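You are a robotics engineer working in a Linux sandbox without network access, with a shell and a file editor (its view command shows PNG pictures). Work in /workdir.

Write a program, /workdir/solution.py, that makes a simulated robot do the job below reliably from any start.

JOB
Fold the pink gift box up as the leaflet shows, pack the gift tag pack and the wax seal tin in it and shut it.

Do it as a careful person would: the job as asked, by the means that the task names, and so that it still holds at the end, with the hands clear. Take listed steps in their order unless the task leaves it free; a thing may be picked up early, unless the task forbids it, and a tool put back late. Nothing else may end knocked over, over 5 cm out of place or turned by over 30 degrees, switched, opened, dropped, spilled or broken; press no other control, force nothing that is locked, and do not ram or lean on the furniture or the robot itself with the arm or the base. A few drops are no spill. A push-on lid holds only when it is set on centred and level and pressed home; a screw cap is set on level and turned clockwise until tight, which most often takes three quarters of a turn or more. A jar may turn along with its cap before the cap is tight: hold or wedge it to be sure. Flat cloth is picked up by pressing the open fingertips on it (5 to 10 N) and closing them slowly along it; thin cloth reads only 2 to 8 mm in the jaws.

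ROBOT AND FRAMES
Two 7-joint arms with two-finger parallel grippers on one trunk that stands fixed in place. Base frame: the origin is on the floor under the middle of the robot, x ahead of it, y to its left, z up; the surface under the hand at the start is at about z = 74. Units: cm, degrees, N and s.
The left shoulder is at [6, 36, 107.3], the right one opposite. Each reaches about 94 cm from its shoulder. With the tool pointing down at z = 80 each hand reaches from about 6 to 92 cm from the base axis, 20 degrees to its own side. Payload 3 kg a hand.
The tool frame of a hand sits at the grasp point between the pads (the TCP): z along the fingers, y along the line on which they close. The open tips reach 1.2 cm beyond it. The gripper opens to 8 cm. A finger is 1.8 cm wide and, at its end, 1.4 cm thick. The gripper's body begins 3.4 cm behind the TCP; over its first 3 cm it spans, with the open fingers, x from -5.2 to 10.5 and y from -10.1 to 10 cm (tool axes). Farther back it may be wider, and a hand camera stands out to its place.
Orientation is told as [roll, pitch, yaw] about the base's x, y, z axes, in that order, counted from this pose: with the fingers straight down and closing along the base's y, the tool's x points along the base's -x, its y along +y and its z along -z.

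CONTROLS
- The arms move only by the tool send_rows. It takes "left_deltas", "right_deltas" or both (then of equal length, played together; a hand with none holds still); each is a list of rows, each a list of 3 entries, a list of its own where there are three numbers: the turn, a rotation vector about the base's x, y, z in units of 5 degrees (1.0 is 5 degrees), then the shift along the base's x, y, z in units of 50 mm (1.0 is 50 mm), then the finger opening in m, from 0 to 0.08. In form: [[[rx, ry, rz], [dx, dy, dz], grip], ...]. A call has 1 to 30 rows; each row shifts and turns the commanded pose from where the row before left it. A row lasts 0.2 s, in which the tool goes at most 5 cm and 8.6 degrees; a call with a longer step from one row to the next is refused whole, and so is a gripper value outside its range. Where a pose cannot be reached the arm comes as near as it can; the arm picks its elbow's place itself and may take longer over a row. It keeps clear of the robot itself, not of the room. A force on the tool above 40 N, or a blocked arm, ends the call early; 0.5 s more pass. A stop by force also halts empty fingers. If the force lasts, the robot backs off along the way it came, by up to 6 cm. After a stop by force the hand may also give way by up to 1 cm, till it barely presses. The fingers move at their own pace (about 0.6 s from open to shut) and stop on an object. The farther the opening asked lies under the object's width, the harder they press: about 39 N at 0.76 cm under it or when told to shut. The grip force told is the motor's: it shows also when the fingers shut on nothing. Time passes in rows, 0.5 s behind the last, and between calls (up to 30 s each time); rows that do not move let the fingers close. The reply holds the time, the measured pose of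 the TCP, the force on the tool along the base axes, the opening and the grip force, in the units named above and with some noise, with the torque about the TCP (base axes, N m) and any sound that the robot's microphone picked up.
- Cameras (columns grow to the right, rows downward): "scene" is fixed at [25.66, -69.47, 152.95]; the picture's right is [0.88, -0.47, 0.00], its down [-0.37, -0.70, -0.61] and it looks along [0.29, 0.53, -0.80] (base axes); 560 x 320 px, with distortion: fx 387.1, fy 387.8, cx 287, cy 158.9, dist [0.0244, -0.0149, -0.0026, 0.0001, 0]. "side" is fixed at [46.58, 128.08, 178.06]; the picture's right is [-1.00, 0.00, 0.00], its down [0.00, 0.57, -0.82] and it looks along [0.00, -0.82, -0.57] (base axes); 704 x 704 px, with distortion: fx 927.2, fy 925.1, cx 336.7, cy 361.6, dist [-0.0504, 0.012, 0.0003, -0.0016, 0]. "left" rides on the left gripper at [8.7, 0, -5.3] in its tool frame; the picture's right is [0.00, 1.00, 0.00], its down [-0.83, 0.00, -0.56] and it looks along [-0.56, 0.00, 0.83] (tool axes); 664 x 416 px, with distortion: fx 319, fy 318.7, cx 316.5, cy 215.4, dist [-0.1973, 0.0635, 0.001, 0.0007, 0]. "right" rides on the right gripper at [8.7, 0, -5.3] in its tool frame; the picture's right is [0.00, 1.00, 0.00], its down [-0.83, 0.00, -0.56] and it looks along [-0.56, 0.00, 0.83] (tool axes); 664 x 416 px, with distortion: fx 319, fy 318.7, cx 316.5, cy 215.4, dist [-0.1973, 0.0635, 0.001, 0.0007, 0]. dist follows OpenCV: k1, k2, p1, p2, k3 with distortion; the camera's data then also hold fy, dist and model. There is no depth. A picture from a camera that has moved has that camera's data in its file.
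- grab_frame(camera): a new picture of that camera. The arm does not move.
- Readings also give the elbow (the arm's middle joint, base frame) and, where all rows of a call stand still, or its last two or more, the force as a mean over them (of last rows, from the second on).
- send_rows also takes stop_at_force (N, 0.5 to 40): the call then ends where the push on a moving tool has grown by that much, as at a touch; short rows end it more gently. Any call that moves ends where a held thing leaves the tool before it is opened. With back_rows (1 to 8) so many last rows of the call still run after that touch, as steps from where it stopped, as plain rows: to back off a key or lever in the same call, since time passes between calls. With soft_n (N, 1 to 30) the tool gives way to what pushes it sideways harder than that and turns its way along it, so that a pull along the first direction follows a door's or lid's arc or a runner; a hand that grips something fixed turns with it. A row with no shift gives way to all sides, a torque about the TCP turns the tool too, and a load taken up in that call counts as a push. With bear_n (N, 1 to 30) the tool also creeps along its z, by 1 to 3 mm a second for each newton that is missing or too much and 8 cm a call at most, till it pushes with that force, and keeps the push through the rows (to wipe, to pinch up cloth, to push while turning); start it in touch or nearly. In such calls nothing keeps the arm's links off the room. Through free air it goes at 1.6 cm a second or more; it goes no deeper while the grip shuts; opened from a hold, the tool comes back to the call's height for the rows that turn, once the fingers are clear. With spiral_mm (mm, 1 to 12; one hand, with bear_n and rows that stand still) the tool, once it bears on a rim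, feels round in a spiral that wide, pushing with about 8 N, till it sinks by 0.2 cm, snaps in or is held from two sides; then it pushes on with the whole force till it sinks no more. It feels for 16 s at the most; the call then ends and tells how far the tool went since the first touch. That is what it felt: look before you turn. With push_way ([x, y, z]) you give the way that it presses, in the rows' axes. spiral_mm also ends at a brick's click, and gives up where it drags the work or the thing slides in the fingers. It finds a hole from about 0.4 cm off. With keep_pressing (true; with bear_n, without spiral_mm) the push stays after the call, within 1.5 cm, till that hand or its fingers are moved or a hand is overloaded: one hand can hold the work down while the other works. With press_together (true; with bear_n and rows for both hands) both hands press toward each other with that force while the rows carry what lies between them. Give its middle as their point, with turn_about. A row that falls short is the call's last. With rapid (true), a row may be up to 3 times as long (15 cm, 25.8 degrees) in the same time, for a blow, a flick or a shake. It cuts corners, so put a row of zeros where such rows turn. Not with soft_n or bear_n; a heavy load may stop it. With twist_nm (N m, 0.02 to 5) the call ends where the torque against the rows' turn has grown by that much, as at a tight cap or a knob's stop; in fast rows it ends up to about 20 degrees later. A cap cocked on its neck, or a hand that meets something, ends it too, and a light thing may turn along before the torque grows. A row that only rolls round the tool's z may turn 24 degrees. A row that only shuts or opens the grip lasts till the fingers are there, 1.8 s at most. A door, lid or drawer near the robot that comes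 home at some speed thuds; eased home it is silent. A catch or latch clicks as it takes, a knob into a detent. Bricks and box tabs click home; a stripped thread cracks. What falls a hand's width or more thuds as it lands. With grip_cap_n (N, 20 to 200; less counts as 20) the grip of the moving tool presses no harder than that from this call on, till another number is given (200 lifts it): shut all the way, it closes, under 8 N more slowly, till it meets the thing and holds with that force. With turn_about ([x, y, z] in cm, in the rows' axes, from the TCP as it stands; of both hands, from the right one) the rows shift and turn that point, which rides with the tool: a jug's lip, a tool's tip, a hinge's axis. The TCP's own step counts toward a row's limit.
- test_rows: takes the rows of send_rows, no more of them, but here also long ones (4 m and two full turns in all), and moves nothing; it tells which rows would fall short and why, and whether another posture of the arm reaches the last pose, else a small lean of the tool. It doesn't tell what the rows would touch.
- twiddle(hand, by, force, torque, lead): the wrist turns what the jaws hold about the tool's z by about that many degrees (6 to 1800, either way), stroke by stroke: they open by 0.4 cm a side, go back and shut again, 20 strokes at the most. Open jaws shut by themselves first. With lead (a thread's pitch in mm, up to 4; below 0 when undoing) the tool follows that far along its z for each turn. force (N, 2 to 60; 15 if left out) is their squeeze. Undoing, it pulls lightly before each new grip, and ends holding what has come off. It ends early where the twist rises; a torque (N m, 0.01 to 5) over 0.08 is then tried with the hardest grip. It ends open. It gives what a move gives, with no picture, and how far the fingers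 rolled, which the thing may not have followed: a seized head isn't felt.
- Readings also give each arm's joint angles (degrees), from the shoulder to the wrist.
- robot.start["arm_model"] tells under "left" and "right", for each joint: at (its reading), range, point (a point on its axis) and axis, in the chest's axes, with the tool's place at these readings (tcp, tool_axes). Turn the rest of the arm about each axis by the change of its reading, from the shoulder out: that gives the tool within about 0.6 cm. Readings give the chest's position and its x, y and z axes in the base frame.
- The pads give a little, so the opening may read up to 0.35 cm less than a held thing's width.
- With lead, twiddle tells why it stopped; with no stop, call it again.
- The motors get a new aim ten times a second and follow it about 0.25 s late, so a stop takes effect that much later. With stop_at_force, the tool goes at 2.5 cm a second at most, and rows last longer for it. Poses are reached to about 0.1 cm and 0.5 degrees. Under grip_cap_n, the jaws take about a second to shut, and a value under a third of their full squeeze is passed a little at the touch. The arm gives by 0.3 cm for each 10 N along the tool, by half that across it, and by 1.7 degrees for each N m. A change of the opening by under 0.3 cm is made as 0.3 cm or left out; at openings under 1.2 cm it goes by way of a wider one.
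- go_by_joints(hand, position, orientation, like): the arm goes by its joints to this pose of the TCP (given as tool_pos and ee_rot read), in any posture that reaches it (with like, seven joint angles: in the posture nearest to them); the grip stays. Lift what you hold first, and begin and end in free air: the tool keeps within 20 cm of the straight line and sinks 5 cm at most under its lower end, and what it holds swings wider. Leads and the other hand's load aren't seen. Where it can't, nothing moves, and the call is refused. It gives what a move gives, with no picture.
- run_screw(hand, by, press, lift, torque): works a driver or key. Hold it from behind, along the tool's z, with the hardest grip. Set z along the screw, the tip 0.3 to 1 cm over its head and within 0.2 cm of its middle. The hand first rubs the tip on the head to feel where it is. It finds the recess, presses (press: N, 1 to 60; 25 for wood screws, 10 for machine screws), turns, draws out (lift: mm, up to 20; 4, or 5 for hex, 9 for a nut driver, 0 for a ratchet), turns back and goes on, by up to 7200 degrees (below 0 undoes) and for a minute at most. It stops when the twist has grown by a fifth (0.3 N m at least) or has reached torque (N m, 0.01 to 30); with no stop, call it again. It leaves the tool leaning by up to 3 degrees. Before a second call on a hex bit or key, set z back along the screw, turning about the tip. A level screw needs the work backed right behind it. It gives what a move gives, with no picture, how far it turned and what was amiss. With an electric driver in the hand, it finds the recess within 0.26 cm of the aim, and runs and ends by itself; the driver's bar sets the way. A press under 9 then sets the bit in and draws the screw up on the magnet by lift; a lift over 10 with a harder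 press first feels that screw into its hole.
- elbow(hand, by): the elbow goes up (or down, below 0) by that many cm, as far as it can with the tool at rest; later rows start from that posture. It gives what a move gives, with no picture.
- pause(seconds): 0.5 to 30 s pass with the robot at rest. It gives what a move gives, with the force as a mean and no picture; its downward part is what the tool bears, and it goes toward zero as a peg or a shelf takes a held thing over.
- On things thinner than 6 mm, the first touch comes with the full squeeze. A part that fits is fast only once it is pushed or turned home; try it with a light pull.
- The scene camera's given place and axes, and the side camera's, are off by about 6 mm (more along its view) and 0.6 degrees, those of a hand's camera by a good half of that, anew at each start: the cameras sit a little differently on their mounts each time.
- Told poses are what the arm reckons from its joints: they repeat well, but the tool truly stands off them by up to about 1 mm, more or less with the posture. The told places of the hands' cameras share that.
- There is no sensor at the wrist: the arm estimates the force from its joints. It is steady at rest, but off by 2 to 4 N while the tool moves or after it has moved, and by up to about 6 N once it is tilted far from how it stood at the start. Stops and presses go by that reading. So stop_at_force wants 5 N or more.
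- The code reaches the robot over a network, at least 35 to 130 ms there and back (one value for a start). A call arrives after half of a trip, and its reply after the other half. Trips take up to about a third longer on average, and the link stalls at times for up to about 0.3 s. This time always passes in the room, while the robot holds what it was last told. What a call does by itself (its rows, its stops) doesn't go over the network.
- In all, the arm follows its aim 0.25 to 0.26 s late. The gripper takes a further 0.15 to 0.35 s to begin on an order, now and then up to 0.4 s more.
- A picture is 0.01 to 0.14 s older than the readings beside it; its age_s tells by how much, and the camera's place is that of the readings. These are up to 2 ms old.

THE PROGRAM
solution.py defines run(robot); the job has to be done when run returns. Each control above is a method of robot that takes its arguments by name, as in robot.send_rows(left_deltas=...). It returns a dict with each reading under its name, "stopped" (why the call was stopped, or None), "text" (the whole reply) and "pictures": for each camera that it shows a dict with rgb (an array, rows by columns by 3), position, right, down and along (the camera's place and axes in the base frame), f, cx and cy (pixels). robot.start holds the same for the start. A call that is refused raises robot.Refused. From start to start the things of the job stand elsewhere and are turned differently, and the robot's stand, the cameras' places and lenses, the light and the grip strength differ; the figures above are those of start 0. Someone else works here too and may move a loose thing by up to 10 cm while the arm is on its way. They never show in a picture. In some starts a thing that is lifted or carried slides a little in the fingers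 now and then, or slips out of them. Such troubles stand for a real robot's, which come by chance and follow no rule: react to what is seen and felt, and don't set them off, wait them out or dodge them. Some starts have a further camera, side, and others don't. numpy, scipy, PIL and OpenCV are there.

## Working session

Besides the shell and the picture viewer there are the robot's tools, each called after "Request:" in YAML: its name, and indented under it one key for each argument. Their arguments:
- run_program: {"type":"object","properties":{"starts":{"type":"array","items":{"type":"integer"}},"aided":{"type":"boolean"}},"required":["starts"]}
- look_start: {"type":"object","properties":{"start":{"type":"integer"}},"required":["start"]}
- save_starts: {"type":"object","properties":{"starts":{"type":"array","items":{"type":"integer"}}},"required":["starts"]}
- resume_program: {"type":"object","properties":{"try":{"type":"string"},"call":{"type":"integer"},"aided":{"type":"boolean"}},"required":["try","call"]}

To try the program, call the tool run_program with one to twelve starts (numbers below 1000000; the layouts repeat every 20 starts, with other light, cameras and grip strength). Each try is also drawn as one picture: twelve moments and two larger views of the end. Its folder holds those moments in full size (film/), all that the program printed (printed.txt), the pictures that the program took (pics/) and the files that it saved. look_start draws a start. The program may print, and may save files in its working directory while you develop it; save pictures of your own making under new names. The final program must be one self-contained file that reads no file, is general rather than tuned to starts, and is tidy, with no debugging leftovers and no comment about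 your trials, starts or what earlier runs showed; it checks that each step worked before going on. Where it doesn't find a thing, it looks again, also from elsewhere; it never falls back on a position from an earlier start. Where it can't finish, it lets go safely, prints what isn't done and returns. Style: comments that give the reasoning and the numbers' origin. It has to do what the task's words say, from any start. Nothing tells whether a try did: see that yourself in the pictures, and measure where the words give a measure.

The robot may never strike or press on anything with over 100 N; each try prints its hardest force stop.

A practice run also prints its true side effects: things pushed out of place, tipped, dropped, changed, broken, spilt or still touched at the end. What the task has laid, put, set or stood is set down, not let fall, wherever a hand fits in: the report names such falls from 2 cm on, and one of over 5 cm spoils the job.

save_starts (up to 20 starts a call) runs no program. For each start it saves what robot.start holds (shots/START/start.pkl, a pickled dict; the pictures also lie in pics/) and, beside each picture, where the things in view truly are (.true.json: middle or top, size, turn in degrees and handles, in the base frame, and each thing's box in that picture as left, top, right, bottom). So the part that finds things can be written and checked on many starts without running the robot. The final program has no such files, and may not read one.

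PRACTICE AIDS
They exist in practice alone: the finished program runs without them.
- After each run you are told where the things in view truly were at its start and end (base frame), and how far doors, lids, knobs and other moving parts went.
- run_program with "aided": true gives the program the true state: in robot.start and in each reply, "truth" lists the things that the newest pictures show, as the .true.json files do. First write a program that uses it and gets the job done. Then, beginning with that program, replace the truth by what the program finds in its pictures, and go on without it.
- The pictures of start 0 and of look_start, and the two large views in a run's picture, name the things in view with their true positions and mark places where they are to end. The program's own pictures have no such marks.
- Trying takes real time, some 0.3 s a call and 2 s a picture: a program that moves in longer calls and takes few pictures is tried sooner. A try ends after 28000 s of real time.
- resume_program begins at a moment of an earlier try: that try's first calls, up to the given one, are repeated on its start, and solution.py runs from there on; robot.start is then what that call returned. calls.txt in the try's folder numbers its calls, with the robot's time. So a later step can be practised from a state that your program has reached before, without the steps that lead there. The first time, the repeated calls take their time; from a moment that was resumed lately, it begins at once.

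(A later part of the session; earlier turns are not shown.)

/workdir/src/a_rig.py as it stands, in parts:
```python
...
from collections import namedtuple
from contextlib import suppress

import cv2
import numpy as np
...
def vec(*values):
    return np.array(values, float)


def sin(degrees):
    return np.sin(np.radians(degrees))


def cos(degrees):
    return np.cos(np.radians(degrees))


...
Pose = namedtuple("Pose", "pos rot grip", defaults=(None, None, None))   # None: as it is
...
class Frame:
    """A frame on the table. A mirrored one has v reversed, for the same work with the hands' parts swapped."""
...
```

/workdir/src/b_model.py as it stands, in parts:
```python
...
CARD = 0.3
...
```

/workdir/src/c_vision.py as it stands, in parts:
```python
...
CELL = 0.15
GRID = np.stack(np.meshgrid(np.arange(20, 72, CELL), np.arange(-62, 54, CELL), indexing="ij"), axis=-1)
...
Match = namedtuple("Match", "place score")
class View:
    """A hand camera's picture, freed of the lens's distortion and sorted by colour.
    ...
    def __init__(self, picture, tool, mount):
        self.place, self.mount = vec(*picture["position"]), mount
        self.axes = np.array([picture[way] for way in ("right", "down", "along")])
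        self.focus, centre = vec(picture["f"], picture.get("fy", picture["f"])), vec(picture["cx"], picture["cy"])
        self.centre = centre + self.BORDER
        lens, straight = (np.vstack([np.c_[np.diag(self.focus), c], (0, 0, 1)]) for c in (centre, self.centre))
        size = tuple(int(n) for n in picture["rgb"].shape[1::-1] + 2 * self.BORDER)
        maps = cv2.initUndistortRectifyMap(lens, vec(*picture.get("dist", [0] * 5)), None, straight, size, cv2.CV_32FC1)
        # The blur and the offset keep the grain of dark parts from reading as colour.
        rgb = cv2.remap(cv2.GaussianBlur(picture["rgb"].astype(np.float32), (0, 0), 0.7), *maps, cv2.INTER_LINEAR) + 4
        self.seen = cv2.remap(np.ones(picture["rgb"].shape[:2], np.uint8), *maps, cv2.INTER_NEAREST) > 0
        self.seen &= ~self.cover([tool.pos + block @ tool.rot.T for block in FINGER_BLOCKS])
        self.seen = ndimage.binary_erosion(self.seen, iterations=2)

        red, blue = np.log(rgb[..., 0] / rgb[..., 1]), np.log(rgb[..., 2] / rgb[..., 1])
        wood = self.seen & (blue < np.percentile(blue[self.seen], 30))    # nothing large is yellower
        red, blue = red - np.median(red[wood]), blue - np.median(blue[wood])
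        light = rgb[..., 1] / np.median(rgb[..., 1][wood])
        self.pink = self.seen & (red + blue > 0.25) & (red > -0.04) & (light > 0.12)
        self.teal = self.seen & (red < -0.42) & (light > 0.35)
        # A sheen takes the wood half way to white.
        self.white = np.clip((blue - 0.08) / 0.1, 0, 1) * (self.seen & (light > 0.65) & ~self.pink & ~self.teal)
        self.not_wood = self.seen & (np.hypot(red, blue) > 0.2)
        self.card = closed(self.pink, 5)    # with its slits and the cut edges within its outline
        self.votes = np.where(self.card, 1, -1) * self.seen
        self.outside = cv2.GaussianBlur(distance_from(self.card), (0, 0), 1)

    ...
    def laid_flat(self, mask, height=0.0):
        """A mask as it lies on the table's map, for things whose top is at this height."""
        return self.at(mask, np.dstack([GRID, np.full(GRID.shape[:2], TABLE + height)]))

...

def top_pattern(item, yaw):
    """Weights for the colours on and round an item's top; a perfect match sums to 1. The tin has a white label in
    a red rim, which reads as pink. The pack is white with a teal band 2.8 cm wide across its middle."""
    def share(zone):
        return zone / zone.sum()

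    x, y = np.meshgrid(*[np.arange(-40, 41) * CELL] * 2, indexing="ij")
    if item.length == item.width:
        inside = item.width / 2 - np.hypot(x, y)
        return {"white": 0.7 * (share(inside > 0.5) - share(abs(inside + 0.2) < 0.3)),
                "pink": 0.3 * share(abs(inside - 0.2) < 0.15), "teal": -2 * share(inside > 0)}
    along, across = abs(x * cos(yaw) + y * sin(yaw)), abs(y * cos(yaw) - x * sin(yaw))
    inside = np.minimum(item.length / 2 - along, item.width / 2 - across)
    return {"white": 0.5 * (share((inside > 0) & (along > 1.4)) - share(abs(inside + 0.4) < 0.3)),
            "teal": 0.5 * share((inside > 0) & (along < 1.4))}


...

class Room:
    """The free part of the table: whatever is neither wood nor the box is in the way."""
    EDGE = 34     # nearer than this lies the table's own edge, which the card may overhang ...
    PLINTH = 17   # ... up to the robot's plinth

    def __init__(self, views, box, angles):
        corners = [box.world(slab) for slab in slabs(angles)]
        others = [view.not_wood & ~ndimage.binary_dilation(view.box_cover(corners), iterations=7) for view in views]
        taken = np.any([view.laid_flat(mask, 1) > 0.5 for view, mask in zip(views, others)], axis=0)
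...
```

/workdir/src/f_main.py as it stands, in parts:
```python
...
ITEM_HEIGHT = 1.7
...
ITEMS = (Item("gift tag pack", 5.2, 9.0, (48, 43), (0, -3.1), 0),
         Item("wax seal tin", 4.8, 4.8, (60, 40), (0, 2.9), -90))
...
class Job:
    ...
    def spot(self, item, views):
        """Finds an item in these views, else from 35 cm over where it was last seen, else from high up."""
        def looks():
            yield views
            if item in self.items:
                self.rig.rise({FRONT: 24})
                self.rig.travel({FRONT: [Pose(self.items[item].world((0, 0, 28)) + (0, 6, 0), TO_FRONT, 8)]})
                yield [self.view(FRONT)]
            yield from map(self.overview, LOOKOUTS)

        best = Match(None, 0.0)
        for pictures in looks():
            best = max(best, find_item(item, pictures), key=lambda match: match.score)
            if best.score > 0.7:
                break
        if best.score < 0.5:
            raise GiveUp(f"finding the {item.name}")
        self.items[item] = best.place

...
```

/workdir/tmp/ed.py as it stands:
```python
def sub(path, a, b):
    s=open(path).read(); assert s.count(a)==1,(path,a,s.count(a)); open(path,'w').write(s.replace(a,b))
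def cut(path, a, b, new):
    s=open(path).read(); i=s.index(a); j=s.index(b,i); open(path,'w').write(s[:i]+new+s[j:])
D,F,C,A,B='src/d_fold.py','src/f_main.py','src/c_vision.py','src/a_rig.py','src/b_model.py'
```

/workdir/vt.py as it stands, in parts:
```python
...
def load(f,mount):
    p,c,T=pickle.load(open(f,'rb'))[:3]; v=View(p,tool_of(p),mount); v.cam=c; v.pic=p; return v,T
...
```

View /workdir/tmp/o.png

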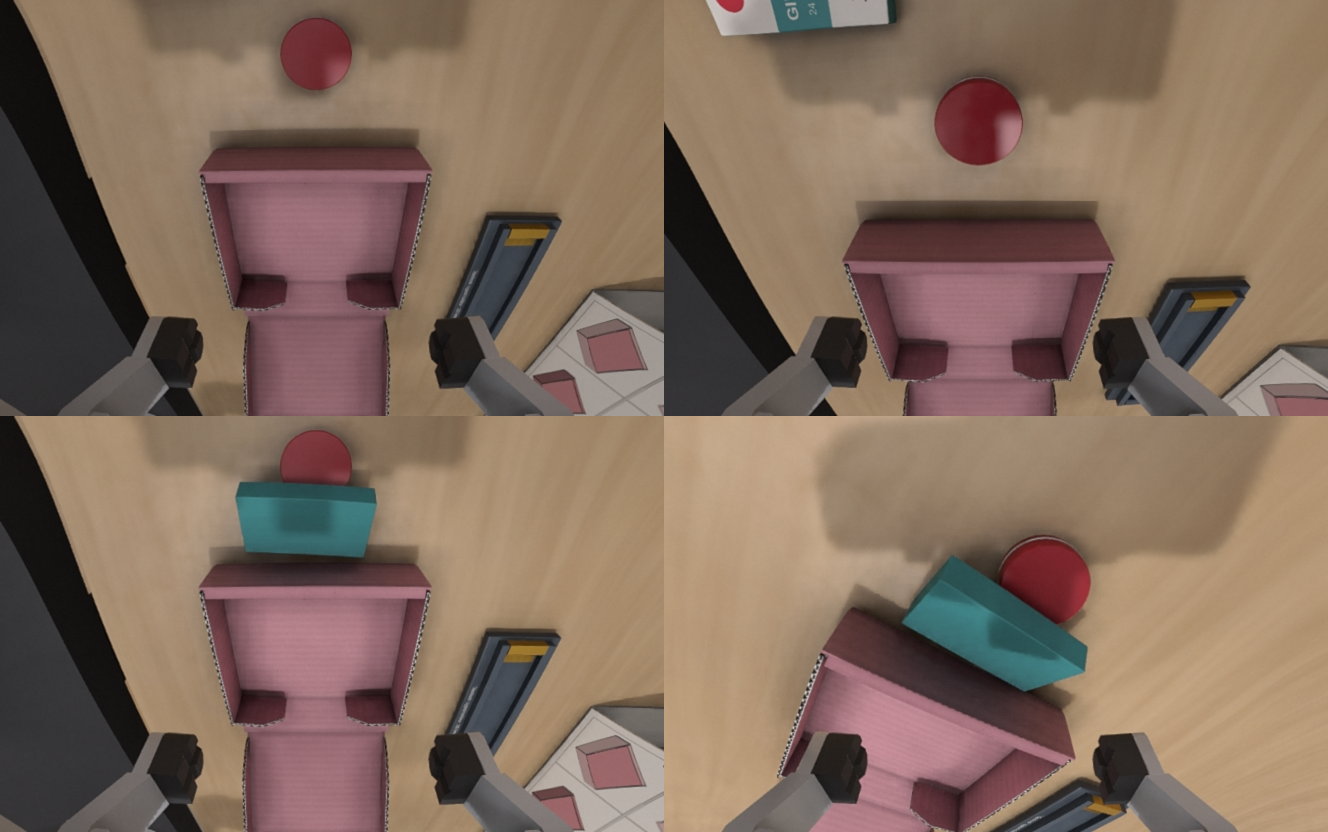

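```bash
cd /workdir; python - <<'E'
exec(open('tmp/ed.py').read())
sub(C,'''        # A sheen takes the wood half way to white.''','''        self.red = self.seen & (red > 0.7)    # the card reaches 0.55 in deep shade, the tin 0.9 under a sheen
        # A sheen takes the wood half way to white.''')
cut(C,'def top_pattern(item, yaw):','class Room:','''def pattern(item, yaw, face_up):
    """Weights for the colours on and round an item seen from above; a perfect match sums to 1. The tin has a white
    label in a red rim, which reads as pink. The pack is white with a teal band 2.8 cm wide across its middle.
    One that has slipped out may lie face down; the tin is then all red and the pack all teal."""
    def share(zone):
        return zone / zone.sum()

    x, y = np.meshgrid(*[np.arange(-40, 41) * CELL] * 2, indexing="ij")
    along, across = abs(x * cos(yaw) + y * sin(yaw)), abs(y * cos(yaw) - x * sin(yaw))
    tin = item.length == item.width
    inside = item.width / 2 - np.hypot(x, y) if tin else np.minimum(item.length / 2 - along, item.width / 2 - across)
    if not face_up:
        return {"red" if tin else "teal": share(inside > 0) - share(abs(inside + 0.4) < 0.4)}
    if tin:
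        return {"white": 0.7 * (share(inside > 0.5) - share(abs(inside + 0.2) < 0.3)),
                "pink": 0.3 * share(abs(inside - 0.2) < 0.15), "teal": -2 * share(inside > 0)}
    return {"white": 0.5 * (share((inside > 0) & (along > 1.4)) - share(abs(inside + 0.4) < 0.3)),
            "teal": 0.5 * share((inside > 0) & (along < 1.4))}


def find_item(item, views):
    """Where an item matches the pictures best."""
    best = Match(None, 0.0)
    for view, face_up in product(views, (True, False)):
        maps = {colour: np.float32(view.laid_flat(getattr(view, colour), ITEM_HEIGHT + CARD / 2))
                for colour in pattern(item, 0, face_up)}
        for yaw in range(0, 180, 4) if item.length > item.width else [0]:
            weights = pattern(item, yaw, face_up)
            score = sum(cv2.filter2D(maps[colour], -1, weights[colour]) for colour in maps)
            if score.max() > best.score:
                best = Match(Frame(*GRID.reshape(-1, 2)[score.argmax()], yaw), score.max())
    return best


''')
sub(A,'from contextlib import suppress\n','from contextlib import suppress\nfrom itertools import product\n')
sub(F,'''            if best.score > 0.7:
                break
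        if best.score < 0.5:''','''            if best.score > 0.7:    # a clear view scores 0.75 or more, other things on the table 0.55 at most
                break
        if best.score < 0.6:''')
E
cat > tmp/fi.py <<'E'
import sys,pickle,glob,time
exec(''.join(open(f).read() for f in sorted(glob.glob('/workdir/src/[a-f]_*.py'))))
def mk(pic):
    ax=np.array([pic[k] for k in('right','down','along')]); 
    L=np.array([[0,1,0],[-.83,0,-.56],[-.56,0,.83]]); R=ax.T@L
    return View(pic,Pose(vec(*pic['position'])-R@vec(8.7,0,-5.3),R,8),np.zeros(6))
for n in map(int,sys.argv[2:]):
    pic,cam,T=pickle.load(open(f'/workdir/runs/{sys.argv[1]}/v{n:03d}.pkl','rb')); v=mk(pic); t=time.time()
    print(n,cam,[(i.name[-4:],round(float(m.score),2),m.place and (round(m.place.x,1),round(m.place.y,1),m.place.yaw),T.get(i.name,{}).get('centre')) for i in ITEMS for m in [find_item(i,[v])]],round(time.time()-t,1))
E
python tmp/fi.py 134_start263 374 377 385 387 402 403 549 558 560 575 576 579 1406
```

```text
374 left [('pack', 0.04, (np.float64(51.9), np.float64(34.4), 68), [34.3, 40.9, 74.8]), (' tin', 0.3, (np.float64(46.7), np.float64(7.3), 0), [54.0, 38.8, 74.8])] 2.8
377 left [('pack', 0.16, (np.float64(56.9), np.float64(39.2), 12), [34.3, 40.9, 74.8]), (' tin', 0.92, (np.float64(54.3), np.float64(38.5), 0), [54.0, 38.8, 74.8])] 2.6
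385 left [('pack', 0.03, (np.float64(33.3), np.float64(-10.3), 56), [34.3, 40.9, 74.8]), (' tin', 0.3, (np.float64(38.1), np.float64(8.6), 0), [43.2, 33.1, 74.8])] 2.6
387 left [('pack', 0.22, (np.float64(34.5), np.float64(38.3), 4), [34.3, 40.9, 74.8]), (' tin', 0.58, (np.float64(43.2), np.float64(32.9), 0), [43.2, 33.1, 74.8])] 2.7
402 left [('pack', 0.78, (np.float64(35.1), np.float64(40.9), 0), [34.3, 40.9, 74.8]), (' tin', 0.38, (np.float64(63.9), np.float64(3.2), 0), [43.2, 33.1, 74.8])] 2.6
403 right [('pack', 0.23, (np.float64(60.9), np.float64(-33.7), 0), [34.3, 40.9, 74.8]), (' tin', 0.5, (np.float64(63.8), np.float64(-33.1), 0), [43.2, 33.1, 74.8])] 2.6
549 left [('pack', 0.81, (np.float64(34.8), np.float64(40.9), 0), [34.3, 40.9, 74.8]), (' tin', 0.37, (np.float64(42.9), np.float64(34.4), 0), [43.2, 33.1, 74.8])] 2.6
558 left [('pack', 0.9, (np.float64(42.6), np.float64(29.3), 0), [42.5, 29.7, 76.0]), (' tin', 0.3, (np.float64(38.0), np.float64(8.8), 0), [43.2, 33.3, 74.8])] 2.7
560 left [('pack', 0.83, (np.float64(42.5), np.float64(29.3), 0), [42.5, 29.7, 76.0]), (' tin', 0.42, (np.float64(43.1), np.float64(33.2), 0), [43.2, 33.3, 74.8])] 2.3
575 left [('pack', 0.86, (np.float64(43.1), np.float64(29.8), 0), [42.5, 29.7, 76.0]), (' tin', 0.37, (np.float64(64.1), np.float64(3.2), 0), [43.2, 33.3, 74.8])] 1.9
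576 right [('pack', 0.23, (np.float64(60.9), np.float64(-33.7), 0), [42.5, 29.7, 76.0]), (' tin', 0.51, (np.float64(63.8), np.float64(-33.1), 0), [43.2, 33.3, 74.8])] 2.0
579 left [('pack', 0.82, (np.float64(42.8), np.float64(29.3), 0), [42.5, 29.7, 76.0]), (' tin', 0.78, (np.float64(43.4), np.float64(33.2), 0), [43.2, 33.3, 74.8])] 2.0
1406 left [('pack', 0.9, (np.float64(42.6), np.float64(29.3), 0), [42.5, 29.7, 76.0]), (' tin', 0.31, (np.float64(48.8), np.float64(8.0), 0), [43.2, 33.3, 74.8])] 1.9
```

```bash
cd /workdir; cat > tmp/fj.py <<'E'
import pickle,numpy as np,cv2
for n,c,r in((385,(316,54),28),(387,(314,121),36),(549,None,0),(579,(386,158),25)):
    if c is None: continue
    rgb=cv2.GaussianBlur(pickle.load(open(f'/workdir/runs/134_start263/v{n}.pkl','rb'))[0]['rgb'].astype(np.float32),(0,0),.7)+4
    red,blue=np.log(rgb[...,0]/rgb[...,1]),np.log(rgb[...,2]/rgb[...,1]); w=blue<np.percentile(blue,30); red-=np.median(red[w]); blue-=np.median(blue[w])
    y,x=np.indices(red.shape); d=np.hypot(x-c[0],y-c[1]); tin=d<r; pink=(red+blue>.25)&(red>-.04)&(d>r+16)&(rgb[...,1]>20)
    print(n,'tin',np.percentile(red[tin],[5,15,30,50,90]).round(2),np.percentile(blue[tin],[10,50,90]).round(2),'card',np.percentile(red[pink],[50,80,90,97,99]).round(2))
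E
python tmp/fj.py
```

```text
385 tin [0.47 0.61 0.63 0.66 0.73] [0.32 0.34 0.35] card [0.18 0.29 0.33 0.43 0.45]
387 tin [0.2  0.59 0.69 0.9  1.13] [0.3  0.37 0.43] card [0.19 0.32 0.35 0.42 0.44]
579 tin [0.92 0.93 0.94 0.95 0.97] [0.38 0.39 0.4 ] card [0.17 0.27 0.34 0.39 0.74]
```

```bash
cd /workdir && grep -n "self.red" -B6 -A3 src/c_*.py && wc -l src/*.py && cat tmp/ed.py
```

```text
38-        red, blue = np.log(rgb[..., 0] / rgb[..., 1]), np.log(rgb[..., 2] / rgb[..., 1])
39-        wood = self.seen & (blue < np.percentile(blue[self.seen], 30))    # nothing large is yellower
40-        red, blue = red - np.median(red[wood]), blue - np.median(blue[wood])
41-        light = rgb[..., 1] / np.median(rgb[..., 1][wood])
42-        self.pink = self.seen & (red + blue > 0.25) & (red > -0.04) & (light > 0.12)
43-        self.teal = self.seen & (red < -0.42) & (light > 0.35)
44:        self.red = self.seen & (red > 0.7)    # the card reaches 0.55 in deep shade, the tin 0.9 under a sheen
45-        # A sheen takes the wood half way to white.
46-        self.white = np.clip((blue - 0.08) / 0.1, 0, 1) * (self.seen & (light > 0.65) & ~self.pink & ~self.teal)
47-        self.not_wood = self.seen & (np.hypot(red, blue) > 0.2)
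  193 src/a_rig.py
   70 src/b_model.py
  258 src/c_vision.py
  387 src/d_fold.py
  512 src/f_main.py
   77 src/z_dbg.py
 1497 total
def sub(path, a, b):
    s=open(path).read(); assert s.count(a)==1,(path,a,s.count(a)); open(path,'w').write(s.replace(a,b))
def cut(path, a, b, new):
    s=open(path).read(); i=s.index(a); j=s.index(b,i); open(path,'w').write(s[:i]+new+s[j:])
D,F,C,A,B='src/d_fold.py','src/f_main.py','src/c_vision.py','src/a_rig.py','src/b_model.py'
```

```bash
cd /workdir && python - <<'E'
exec(open('tmp/ed.py').read())
sub(C,"self.red = self.seen & (red > 0.7)    # the card reaches 0.55 in deep shade, the tin 0.9 under a sheen","self.red = self.seen & (red > 0.52)    # the card reaches 0.45, the tin keeps 0.6 under a sheen")
E
cat src/c_vision.py; cat tmp/fi.py
```

```text
# -------------------------------------------------------------------------------------------------------- seeing

# A finger of the open gripper as two blocks, pad and shank (tool frame, with 3 mm to spare).
FINGER_BLOCKS = [np.array([(x, side * y, z) for z, half, ys in levels for x in (-half, half) for y in ys])
                 for side in (1, -1) for levels in (((1.6, 1.2, (3.6, 5.8)), (-1.2, 1.4, (3.6, 6.6))),
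                                                    ((-1.2, 1.4, (3.9, 6.8)), (-3.6, 2.0, (5.0, 10.0))))]
# The part of the table that the arms work on, as the cells of a map.
CELL = 0.15
GRID = np.stack(np.meshgrid(np.arange(20, 72, CELL), np.arange(-62, 54, CELL), indexing="ij"), axis=-1)

Fit = namedtuple("Fit", "box angles agreement")    # agreement: the share of the model's outline that lies on the card's
Match = namedtuple("Match", "place score")


class View:
    """A hand camera's picture, freed of the lens's distortion and sorted by colour.

    Red and blue are taken as logarithms of their ratios to green, less those of the table's wood. That makes them
    independent of the light and of the camera's cast: the card then reads about (0.15, 0.32), white (-0.2, 0.25)
    and the pack's teal (-0.7, 0.25). The card's cut edges are grey, so only its faces count as pink.
    """
    BORDER = vec(70, 45)    # straightening widens the picture by so many pixels a side

    def __init__(self, picture, tool, mount):
        self.place, self.mount = vec(*picture["position"]), mount
        self.axes = np.array([picture[way] for way in ("right", "down", "along")])
        self.focus, centre = vec(picture["f"], picture.get("fy", picture["f"])), vec(picture["cx"], picture["cy"])
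        self.centre = centre + self.BORDER
        lens, straight = (np.vstack([np.c_[np.diag(self.focus), c], (0, 0, 1)]) for c in (centre, self.centre))
        size = tuple(int(n) for n in picture["rgb"].shape[1::-1] + 2 * self.BORDER)
        maps = cv2.initUndistortRectifyMap(lens, vec(*picture.get("dist", [0] * 5)), None, straight, size, cv2.CV_32FC1)
        # The blur and the offset keep the grain of dark parts from reading as colour.
        rgb = cv2.remap(cv2.GaussianBlur(picture["rgb"].astype(np.float32), (0, 0), 0.7), *maps, cv2.INTER_LINEAR) + 4
        self.seen = cv2.remap(np.ones(picture["rgb"].shape[:2], np.uint8), *maps, cv2.INTER_NEAREST) > 0
        self.seen &= ~self.cover([tool.pos + block @ tool.rot.T for block in FINGER_BLOCKS])
        self.seen = ndimage.binary_erosion(self.seen, iterations=2)

        red, blue = np.log(rgb[..., 0] / rgb[..., 1]), np.log(rgb[..., 2] / rgb[..., 1])
        wood = self.seen & (blue < np.percentile(blue[self.seen], 30))    # nothing large is yellower
        red, blue = red - np.median(red[wood]), blue - np.median(blue[wood])
        light = rgb[..., 1] / np.median(rgb[..., 1][wood])
        self.pink = self.seen & (red + blue > 0.25) & (red > -0.04) & (light > 0.12)
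        self.teal = self.seen & (red < -0.42) & (light > 0.35)
        self.red = self.seen & (red > 0.52)    # the card reaches 0.45, the tin keeps 0.6 under a sheen
        # A sheen takes the wood half way to white.
        self.white = np.clip((blue - 0.08) / 0.1, 0, 1) * (self.seen & (light > 0.65) & ~self.pink & ~self.teal)
        self.not_wood = self.seen & (np.hypot(red, blue) > 0.2)
        self.card = closed(self.pink, 5)    # with its slits and the cut edges within its outline
        self.votes = np.where(self.card, 1, -1) * self.seen
        self.outside = cv2.GaussianBlur(distance_from(self.card), (0, 0), 1)

    def pixels(self, points):
        """`mount` is how far the camera truly sits off its told place: a shift (cm) and a small turn (radians)."""
        p = (points - self.place) @ self.axes.T - self.mount[:3]
        p = p + np.cross(self.mount[3:], p)
        return p[..., :2] / np.maximum(p[..., 2:], 1) * self.focus + self.centre

    def at(self, picture, points):
        return ndimage.map_coordinates(picture, np.moveaxis(self.pixels(points)[..., ::-1], -1, 0), float, order=1)

    def laid_flat(self, mask, height=0.0):
        """A mask as it lies on the table's map, for things whose top is at this height."""
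        return self.at(mask, np.dstack([GRID, np.full(GRID.shape[:2], TABLE + height)]))

    def cover(self, shapes):
        """The pixels that these convex shapes cover."""
        mask = np.zeros(self.seen.shape, np.uint8)
        pixels = np.int32(16 * self.pixels(np.vstack(shapes)))
        for shape in np.split(pixels, np.cumsum([len(shape) for shape in shapes])[:-1]):
            cv2.fillConvexPoly(mask, cv2.convexHull(shape), 1, cv2.LINE_8, 4)
        return mask > 0

    def faces(self, corners):
        """For each slab 0 if the camera sees its underside, else 1."""
        return [int((self.place - slab[0, 0]) @ (slab[1, 0] - slab[0, 0]) > CARD ** 2 / 2) for slab in corners]

    def box_cover(self, corners):
        return self.cover([slab[face] for slab, face in zip(corners, self.faces(corners))])


def closed(mask, radius):
    disc = cv2.getStructuringElement(cv2.MORPH_ELLIPSE, (2 * radius + 1,) * 2)
    return cv2.morphologyEx(mask.astype(np.uint8), cv2.MORPH_CLOSE, disc) > 0


def distance_from(mask):
    """In pixels from the mask's edge; below zero inside it."""
    return np.where(mask, 0.5 - ndimage.distance_transform_edt(mask), ndimage.distance_transform_edt(~mask) - 0.5)


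def overlap(views, box, corners):
    """The pink pixels that the model covers, less the others."""
    corners = [box.world(slab) for slab in corners]
    return sum(view.votes[view.box_cover(corners)].sum() for view in views)


def slide_to_fit(views, box, angles, reach):
    """Moves the model, by first steps of `reach` cm, to where it overlaps the pink best."""
    corners, start = slabs(angles), vec(box.x, box.y, box.yaw)
    steps = dict(initial_simplex=[start, *(start + reach * np.diag((1, 1, 3)))], xatol=0.2, fatol=np.inf)
    best = optimize.minimize(lambda pose: -overlap(views, Frame(*pose), corners), start,
                             method="Nelder-Mead", options=steps)
    return Frame(*best.x[:2], wrap(best.x[2]))


def rough_fit(views, box, angles, loose):
    """The best overlap near this state, with the `loose` creases tried at all angles. Where the outline cannot
    tell, as for an ear that no longer sticks out, a toll of a pixel a degree leaves the angle as it is."""
    box, given = slide_to_fit(views, box, angles, 3), angles
    for name in [*loose] * min(len(loose), 2):
        angles = max(({**angles, name: angle} for angle in (given[name], *range(-25, 106, 5))),
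                     key=lambda bent: overlap(views, box, slabs(bent)) - abs(bent[name] - given[name]))
    return slide_to_fit(views, box, angles, 0.7), angles


def fine_fit(views, box, angles, loose=(), mounts=()):
    """Lays the model's outline on the card's to within a pixel, and fits these cameras' mounts along with it."""
    names = list(PANELS)[1:]
    start = np.r_[box.x, box.y, box.yaw, [angles[name] for name in names], np.zeros(6 * len(mounts))]
    # How far each may plausibly be off. A panel that lies flat stays flat; the mounts' figures are the robot's own.
    spread = np.r_[3, 3, 10, [10 if name in loose else 2.5 if angles[name] > 12 else 0.1 for name in names],
                   np.tile([0.4] * 3 + [0.005] * 3, len(mounts))]

    def model(change):
        values = start + spread * change
        for mount, fitted in zip(mounts, values[3 + len(names):].reshape(-1, 6)):
            mount[:] = fitted
        box, bent = Frame(*values[:2], wrap(values[2])), {**angles, **dict(zip(names, values[3:]))}
        return box, bent, [box.world(slab) for slab in slabs(bent)]

    def outline(view, corners):
        faces, inner = view.faces(corners), ndimage.binary_erosion(closed(view.box_cover(corners), 7), iterations=2)
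        shows = ndimage.binary_erosion(view.seen, iterations=4) & ~inner
        return view, faces, view.at(shows, edge_points(corners, faces)) > 0.5

    def gaps(change, outlines):
        corners = model(change)[2]
        return np.hstack([view.at(view.outside, edge_points(corners, faces)[used]) for view, faces, used in outlines])

    def misfit(change, outlines, stray):
        """Neighbouring points share their errors, so each counts for a third; gaps over `stray` pixels count less."""
        gap = gaps(change, outlines)
        return np.r_[np.sign(gap) * stray * np.sqrt(np.log1p((gap / stray) ** 2)) / 3, change]

    change = np.zeros(len(start))
    for stray in (8, 3, 1.2):
        outlines = [outline(view, model(change)[2]) for view in views]
        change = optimize.least_squares(misfit, change, args=(outlines, stray), xtol=1e-3, ftol=1e-3, max_nfev=25).x
    agrees = np.abs(gaps(change, outlines)) < 2.5
    return Fit(*model(change)[:2], agrees.sum() / max(len(agrees), 60))


def fit_box(views, box, angles, expected):
    """Fits the model after a step that should have left some creases at the `expected` angles. It may have done
    so fully, by half or not at all; the fit starts from each, and a later one has to agree clearly better."""
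    best = None
    for share in (1, 0.5, 0) if expected else (1,):
        bent = {**angles, **{name: angles[name] + share * (angle - angles[name]) for name, angle in expected.items()}}
        fit = fine_fit(views, *rough_fit(views, box, bent, expected), expected)
        if best is None or fit.agreement > best.agreement + 0.02:
            best = fit
    return best


def seek_box(views, angles):
    """Seeks the box in every direction about each view's largest pink patch. None if there is no such patch."""
    tries = []
    for view in views:
        patches = ndimage.label(view.laid_flat(view.card) > 0.5)[0]
        sizes = np.bincount(patches.ravel(), minlength=2)[1:] * CELL ** 2
        if sizes.max() > 80:
            middle = GRID[patches == 1 + sizes.argmax()].mean(axis=0)
            tries += [slide_to_fit(views, Frame(*middle, yaw), angles, 5) for yaw in range(0, 360, 45)]
    return max(tries, key=lambda box: overlap(views, box, slabs(angles)), default=None)


def pattern(item, yaw, face_up):
    """Weights for the colours on and round an item seen from above; a perfect match sums to 1. The tin has a white
    label in a red rim, which reads as pink. The pack is white with a teal band 2.8 cm wide across its middle.
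    One that has slipped out may lie face down; the tin is then all red and the pack all teal."""
    def share(zone):
        return zone / zone.sum()

    x, y = np.meshgrid(*[np.arange(-40, 41) * CELL] * 2, indexing="ij")
    along, across = abs(x * cos(yaw) + y * sin(yaw)), abs(y * cos(yaw) - x * sin(yaw))
    tin = item.length == item.width
    inside = item.width / 2 - np.hypot(x, y) if tin else np.minimum(item.length / 2 - along, item.width / 2 - across)
    if not face_up:
        return {"red" if tin else "teal": share(inside > 0) - share(abs(inside + 0.4) < 0.4)}
    if tin:
        return {"white": 0.7 * (share(inside > 0.5) - share(abs(inside + 0.2) < 0.3)),
                "pink": 0.3 * share(abs(inside - 0.2) < 0.15), "teal": -2 * share(inside > 0)}
    return {"white": 0.5 * (share((inside > 0) & (along > 1.4)) - share(abs(inside + 0.4) < 0.3)),
            "teal": 0.5 * share((inside > 0) & (along < 1.4))}


def find_item(item, views):
    """Where an item matches the pictures best."""
    best = Match(None, 0.0)
    for view, face_up in product(views, (True, False)):
        maps = {colour: np.float32(view.laid_flat(getattr(view, colour), ITEM_HEIGHT + CARD / 2))
                for colour in pattern(item, 0, face_up)}
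        for yaw in range(0, 180, 4) if item.length > item.width else [0]:
            weights = pattern(item, yaw, face_up)
            score = sum(cv2.filter2D(maps[colour], -1, weights[colour]) for colour in maps)
            if score.max() > best.score:
                best = Match(Frame(*GRID.reshape(-1, 2)[score.argmax()], yaw), score.max())
    return best


class Room:
    """The free part of the table: whatever is neither wood nor the box is in the way."""
    EDGE = 34     # nearer than this lies the table's own edge, which the card may overhang ...
    PLINTH = 17   # ... up to the robot's plinth

    def __init__(self, views, box, angles):
        corners = [box.world(slab) for slab in slabs(angles)]
        others = [view.not_wood & ~ndimage.binary_dilation(view.box_cover(corners), iterations=7) for view in views]
        taken = np.any([view.laid_flat(mask, 1) > 0.5 for view, mask in zip(views, others)], axis=0)
        self.taken = ndimage.binary_opening(taken, iterations=3) & (GRID[..., 0] > self.EDGE)
        self.clear = distance_from(self.taken) * CELL

    def clearance(self, points):
        cells = np.moveaxis((points - GRID[0, 0]) / CELL, -1, 0)
        clear = ndimage.map_coordinates(self.clear, cells, order=0, mode="nearest")
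        return np.minimum(clear, points[..., 0] - self.PLINTH)

    def free_spot(self, near, radius):
        free = GRID[(self.clear > radius) & (GRID[..., 0] > self.EDGE + 4)]
        return min(free[::7], key=lambda spot: np.linalg.norm(spot - near), default=near)

    def slide(self, box, angles, goal):
        """Frames along which the box gets to the goal: the cheapest way over a lattice of places and turns, with a
        toll for coming within 2.5 cm of anything. The blank is 47 cm long and may have to swing between things."""
        xs, ys = goal.x + np.arange(-6, 19, 1.5), goal.y + np.arange(-42, 10, 1.5)
        yaws = goal.yaw + np.arange(-270, 271, 5)
        lattice = np.stack(np.meshgrid(xs, ys, yaws, indexing="ij"), axis=-1)
        rim = edge_points(slabs(angles), [1] * len(PANELS))[::3]
        room = np.stack([self.clearance(lattice[:, :, 0, None, :2] + (rim @ turn("z", yaw).T)[:, :2]).min(axis=-1)
                         for yaw in yaws], axis=-1)
        toll, steps = 3 * np.clip(2.5 - room, 0, None) ** 2, np.indices((3, 3, 3)) - 1
        lengths = np.linalg.norm(steps, axis=0)
        cost = np.where(np.abs(lattice - (goal.x, goal.y, goal.yaw)).max(axis=-1) < 0.1, 0, 1e9)
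        while True:
            cheaper = np.minimum(cost, toll + ndimage.grey_erosion(cost, structure=-lengths, mode="nearest"))
            if np.array_equal(cheaper, cost):
                break
            cost = cheaper
        # The box's turn can be undone either way round.
        starts = [(np.abs(xs - box.x).argmin(), np.abs(ys - box.y).argmin(), k)
                  for k in np.flatnonzero(np.abs(wrap(yaws - box.yaw)) <= 2.5)]
        way_there = [min(starts, key=cost.__getitem__)]
        while cost[way_there[-1]] > 0:
            around = np.clip(steps.reshape(3, -1).T + way_there[-1], 0, np.subtract(cost.shape, 1))
            way_there.append(min(map(tuple, around), key=cost.__getitem__))
        return [Frame(*lattice[node]) for node in way_there[1:-1]] + [goal]


import sys,pickle,glob,time
exec(''.join(open(f).read() for f in sorted(glob.glob('/workdir/src/[a-f]_*.py'))))
def mk(pic):
    ax=np.array([pic[k] for k in('right','down','along')]); 
    L=np.array([[0,1,0],[-.83,0,-.56],[-.56,0,.83]]); R=ax.T@L
    return View(pic,Pose(vec(*pic['position'])-R@vec(8.7,0,-5.3),R,8),np.zeros(6))
for n in map(int,sys.argv[2:]):
    pic,cam,T=pickle.load(open(f'/workdir/runs/{sys.argv[1]}/v{n:03d}.pkl','rb')); v=mk(pic); t=time.time()
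    print(n,cam,[(i.name[-4:],round(float(m.score),2),m.place and (round(m.place.x,1),round(m.place.y,1),m.place.yaw),T.get(i.name,{}).get('centre')) for i in ITEMS for m in [find_item(i,[v])]],round(time.time()-t,1))
```

```bash
cd /workdir && cat src/a_rig.py src/b_model.py
```

```text
"""Folds the pink gift box from its flat blank, packs the tag pack and the wax seal tin, and shuts it.

Units are cm, degrees and N. The box's own frame has its origin under the middle of the box floor, u across the box,
v towards its front wall and h up from the table. The blank is brought to lie with its front towards the robot's
left, so the left hand works the front and the right hand the back. One hand always holds the card while the other
folds it. Card springs back by about two fifths of a bend, so each crease is bent well past its final angle.
After each step a hand camera looks at the box, and a jointed model is fitted to its outline. That gives both the
box's place for the next step and the angles that tell whether the last one worked.
"""
import re
from collections import namedtuple
from contextlib import suppress
from itertools import product

import cv2
import numpy as np
from scipy import ndimage, optimize
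from scipy.spatial.transform import Rotation


def vec(*values):
    return np.array(values, float)


def sin(degrees):
    return np.sin(np.radians(degrees))


def cos(degrees):
    return np.cos(np.radians(degrees))


def turn(axis, degrees):
    return Rotation.from_euler(axis, degrees, degrees=True).as_matrix()


def spin(axis, degrees):
    return Rotation.from_rotvec(degrees * np.asarray(axis, float), degrees=True).as_matrix()


def wrap(degrees, period=360):
    return (degrees + period / 2) % period - period / 2


# ----------------------------------------------------------------------------------------------------- the robot

HANDS = FRONT, BACK = "left", "right"
SHOULDERS = {FRONT: vec(6, 36), BACK: vec(6, -36)}
TABLE = 74.0
UP = vec(0, 0, 1)
DOWN = np.diag([-1.0, 1.0, -1.0])    # tool axes with the fingers down, closing along y (or v)
TO_FRONT = turn("z", -90) @ DOWN     # closing along u, the hand's camera towards the box's front
TO_BACK = turn("z", 90) @ DOWN       # closing along u, the camera towards its back
TIP, FINGER, HALF_PAD = 1.25, 1.35, 0.9   # a fingertip's reach beyond the TCP, its thickness and half its width

Pose = namedtuple("Pose", "pos rot grip", defaults=(None, None, None))   # None: as it is


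class Hitch(Exception):
    """A move was stopped or did not feel right. The step is looked at and tried again."""


class GiveUp(Exception):
    """A step could not be done."""


class Rig:
    """Turns absolute poses into the robot's relative rows, and so keeps track of what each hand was last told."""

    def __init__(self, robot):
        self.robot, self.reply, self.clicks = robot, robot.start, 0
        self.told = {hand: self.measured(hand) for hand in HANDS}

    def measured(self, hand):
        rot = Rotation.from_euler("xyz", self.reply[hand + "_ee_rot"], degrees=True).as_matrix() @ DOWN
        return Pose(vec(*self.reply[hand + "_tool_pos"]), rot, np.clip(self.reply[hand + "_opening"], 0, 8))

    def force(self, hand):
        return vec(*self.reply[hand + "_contact_force"])

    def resync(self, hand):
        self.told[hand] = self.measured(hand)._replace(grip=self.told[hand].grip)

    def play(self, paths, step=4.8, carrying=False, **options):
        """Runs each hand through its poses, the hands in step. Returns False if a touch ended it, as was asked."""
        rows, poses = {hand: [] for hand in paths}, {hand: [] for hand in paths}
        for k in range(max(map(len, paths.values()))):
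            legs = {}
            for hand, path in paths.items():
                old = self.told[hand]
                new = Pose(*(o if n is None else n for o, n in zip(old, path[min(k, len(path) - 1)])))
                legs[hand] = old, Rotation.from_matrix(new.rot @ old.rot.T).as_rotvec(degrees=True), new.pos - old.pos
                self.told[hand] = new
            # A row may turn 8.6 degrees and shift 5 cm; its units are 5 degrees, 5 cm and metres.
            needs = [max(np.linalg.norm(r) / 8.4, np.linalg.norm(d) / step, 1) for _, r, d in legs.values()]
            n = int(np.ceil(max(needs)))
            for hand, (old, r, d) in legs.items():
                grip = float(self.told[hand].grip)
                rows[hand] += [[(r / n / 5).tolist(), (d / n / 5).tolist(), grip / 100]] * n
                poses[hand] += [Pose(old.pos + d * i / n, spin(r, i / n) @ old.rot, grip) for i in range(1, n + 1)]
        for first in range(0, max(map(len, rows.values())), 30):
            deltas = {hand + "_deltas": rows[hand][first:first + 30] for hand in paths}
            self.reply = self.robot.send_rows(**deltas, **options)
            self.clicks += self.reply["text"].count("click")
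            why = self.reply["stopped"]
            if not why:
                continue
            for hand in paths:
                self.resync(hand)
            if "left the tool" in why and not carrying:
                # The jaws' hold on springy card comes and goes, which the robot takes for a lost thing.
                row = re.search(r"row (\d+)", why)
                rest = first + (int(row.group(1)) - 1 if row else 0)
                return self.play({hand: poses[hand][rest:] for hand in paths}, **options)
            if "stop_at_force" in options and "limit" not in why:
                return False
            raise Hitch(why.split(";")[0])
        return True

    def move(self, hand, *path, **options):
        return self.play({hand: path}, **options)

    def shift(self, hand, by, **options):
        return self.move(hand, Pose(self.told[hand].pos + by), **options)

    def grip(self, hand, opening, **options):
        self.move(hand, Pose(grip=opening), **options)

    def travel(self, paths, within=0.2):
        """A move that ends in free air. Pressing leaves the robot's own aim about 1 cm under the hand, and a stop
        leaves it unknown; in free air the hand is at its aim, so here the difference shows and is taken out."""
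        self.play(paths)
        aims = {hand: [self.told[hand]] for hand in paths
                if np.linalg.norm(self.measured(hand).pos - self.told[hand].pos) > within}
        for hand in aims:
            self.resync(hand)
        if aims:
            self.play(aims)

    def leave(self, paths):
        """A move away from the card. The force limit can trip as a press ends, and the move then starts anew."""
        for _ in range(2):
            with suppress(Hitch):
                return self.travel(paths)
        self.travel(paths)

    def rise(self, heights):
        """Takes hands straight up until the fingertips are at least so high over the table."""
        self.leave({hand: [Pose(np.maximum(self.told[hand].pos, (-np.inf, -np.inf, TABLE + TIP + height)))]
                    for hand, height in heights.items()})

    def elbows_out(self, hands, like):
        """The arms choose their elbows' places and over time draw them in, where the forearms are in each other's
        way. An elbow that is swung out shows in the second joint; `like` is such a posture for the pose at hand."""
        for hand in hands:
            if self.reply[hand + "_joint angles"][1] < like[1] - 12:
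                pose = self.told[hand]
                angles = Rotation.from_matrix(pose.rot @ DOWN).as_euler("xyz", degrees=True)
                try:
                    self.reply = self.robot.go_by_joints(hand=hand, position=pose.pos.tolist(),
                                                         orientation=angles.tolist(), like=like)
                except self.robot.Refused:
                    continue
                self.resync(hand)

    def wait(self, seconds):
        self.reply = self.robot.pause(seconds=seconds)
        self.clicks += self.reply["text"].count("click")

    def picture(self, camera):
        return self.robot.grab_frame(camera=camera)["pictures"][camera]


class Frame:
    """A frame on the table. A mirrored one has v reversed, for the same work with the hands' parts swapped."""

    def __init__(self, x=0.0, y=0.0, yaw=0.0, mirrored=False):
        self.x, self.y, self.yaw, self.origin = x, y, yaw, vec(x, y, TABLE)
        self.flip = np.diag([1.0, -1.0 if mirrored else 1.0, 1.0])
        self.axes = turn("z", yaw) @ self.flip
        self.front, self.back = (BACK, FRONT) if mirrored else (FRONT, BACK)

    def world(self, point):
        return self.origin + np.asarray(point, float) @ self.axes.T

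    def local(self, point):
        return (point - self.origin) @ self.axes

    def pose(self, point, rot, grip=None, at=(0, 0, TIP)):
        """The pose that puts the tool's point `at` (between the fingertips if not given) on a point of this frame."""
        return Pose(self.world(vec(*point) - rot @ at), self.axes @ rot @ self.flip, grip)


# ----------------------------------------------------------------------------------------------------- the blank

# Measured on the flat blank. Creases are taken as hinges in the middle of the card.
CARD = 0.3
HALF_U, HALF_V, EAR_V = 8.15, 7.65, 7.33       # the creases round the floor, and those of the ears
WALL, WALL_TOP, BACK_WALL, LID = 4.35, 0.6, 4.3, 14.3
WING_U, WING, FLAP_V, FLAP = 7.75, 3.55, -26.25, 3.6
RIM = 4.62                                     # the finished front wall's height
SIDE_REST = 87                                 # where a side stays once it is folded
FLAP_LIFTED, FLAP_REST = 17, 69                # where the flap stays after bends of 35 and of 125 degrees

Panel = namedtuple("Panel", "parent hinge out outline")


def across(u0, v0, u1, v1):
    return [(-u0, v0), (u0, v0), (u1, v1), (-u1, v1)]


def blank_panels():
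    """Each panel with its parent, a point of its crease, the way it points while flat and its (convex) outline."""
    panels = {
        "floor": Panel(None, (0, 0), (0, 1), across(HALF_U, -HALF_V, HALF_U, HALF_V)),
        "front wall": Panel("floor", (0, HALF_V), (0, 1), across(8.35, HALF_V, 8.35, 12.0)),
        "wall top": Panel("front wall", (0, 12.0), (0, 1), across(7.95, 12.0, 7.95, 12.6)),
        "inner wall": Panel("wall top", (0, 12.6), (0, 1), across(7.95, 12.6, 7.65, 16.7)),
        "back wall": Panel("floor", (0, -HALF_V), (0, -1), across(8.3, -HALF_V, 8.3, -11.95)),
        "lid": Panel("back wall", (0, -11.95), (0, -1), across(WING_U, -11.95, WING_U, FLAP_V)),
        "flap": Panel("lid", (0, FLAP_V), (0, -1), across(7.25, FLAP_V, 6.1, FLAP_V - FLAP)),
    }
    for s in (1, -1):
        for name, parent, hinge, out, outline in (
                ("side", "floor", (HALF_U, 0), (1, 0),
                 [(HALF_U, -EAR_V), (12.5, -EAR_V), (12.5, EAR_V), (HALF_U, EAR_V)]),
                ("front ear", ("side", s), (0, EAR_V), (0, 1),
                 [(8.5, EAR_V), (12.35, EAR_V), (12.35, 10.8), (11.4, 12.8), (8.5, 12.8)]),
                ("back ear", ("side", s), (0, -EAR_V), (0, -1),
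                 [(8.5, -EAR_V), (12.35, -EAR_V), (12.35, -10.4), (11.4, -12.45), (8.5, -12.45)]),
                ("tab", "inner wall", (0, 16.7), (0, 1), [(2.65, 16.7), (6.35, 16.7), (6.2, 17.05), (2.8, 17.05)]),
                ("wing", "lid", (WING_U, 0), (1, 0),
                 [(WING_U, -12.7), (8.8, -13.1), (10.0, -14.4), (11.3, -16.6), (11.3, -24.4), (WING_U, -25.7)])):
            panels[name, s] = Panel(parent, vec(*hinge) * (s, 1), vec(*out) * (s, 1), np.multiply(outline, (s, 1)))
    return panels


PANELS = blank_panels()


def slabs(angles):
    """The panels' corners in the box's frame, each as [underside, top side], with the creases at these angles."""
    placed, corners = {None: (np.eye(3), np.zeros(3))}, []
    for name, panel in PANELS.items():
        rot, shift = placed[panel.parent]
        if angles[name]:
            hinge, own = vec(*panel.hinge, CARD / 2), spin((panel.out[1], -panel.out[0], 0), angles[name])
            rot, shift = rot @ own, shift + rot @ (hinge - own @ hinge)
        placed[name] = rot, shift
        corners.append(np.array([[(u, v, h) for u, v in panel.outline] for h in (0, CARD)]) @ rot.T + shift)
    return corners


# Points along each panel's edges, 4 mm apart, as weights of its corners.
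EDGE_WEIGHTS = [np.vstack([np.linspace(np.eye(len(outline))[k - 1], np.eye(len(outline))[k], endpoint=False,
                                       num=int(np.linalg.norm(vec(*outline[k]) - outline[k - 1]) / 0.4) + 1)
                           for k in range(len(outline))]) for *_, outline in PANELS.values()]


def edge_points(corners, faces):
    return np.vstack([weights @ slab[face] for weights, slab, face in zip(EDGE_WEIGHTS, corners, faces)])
```

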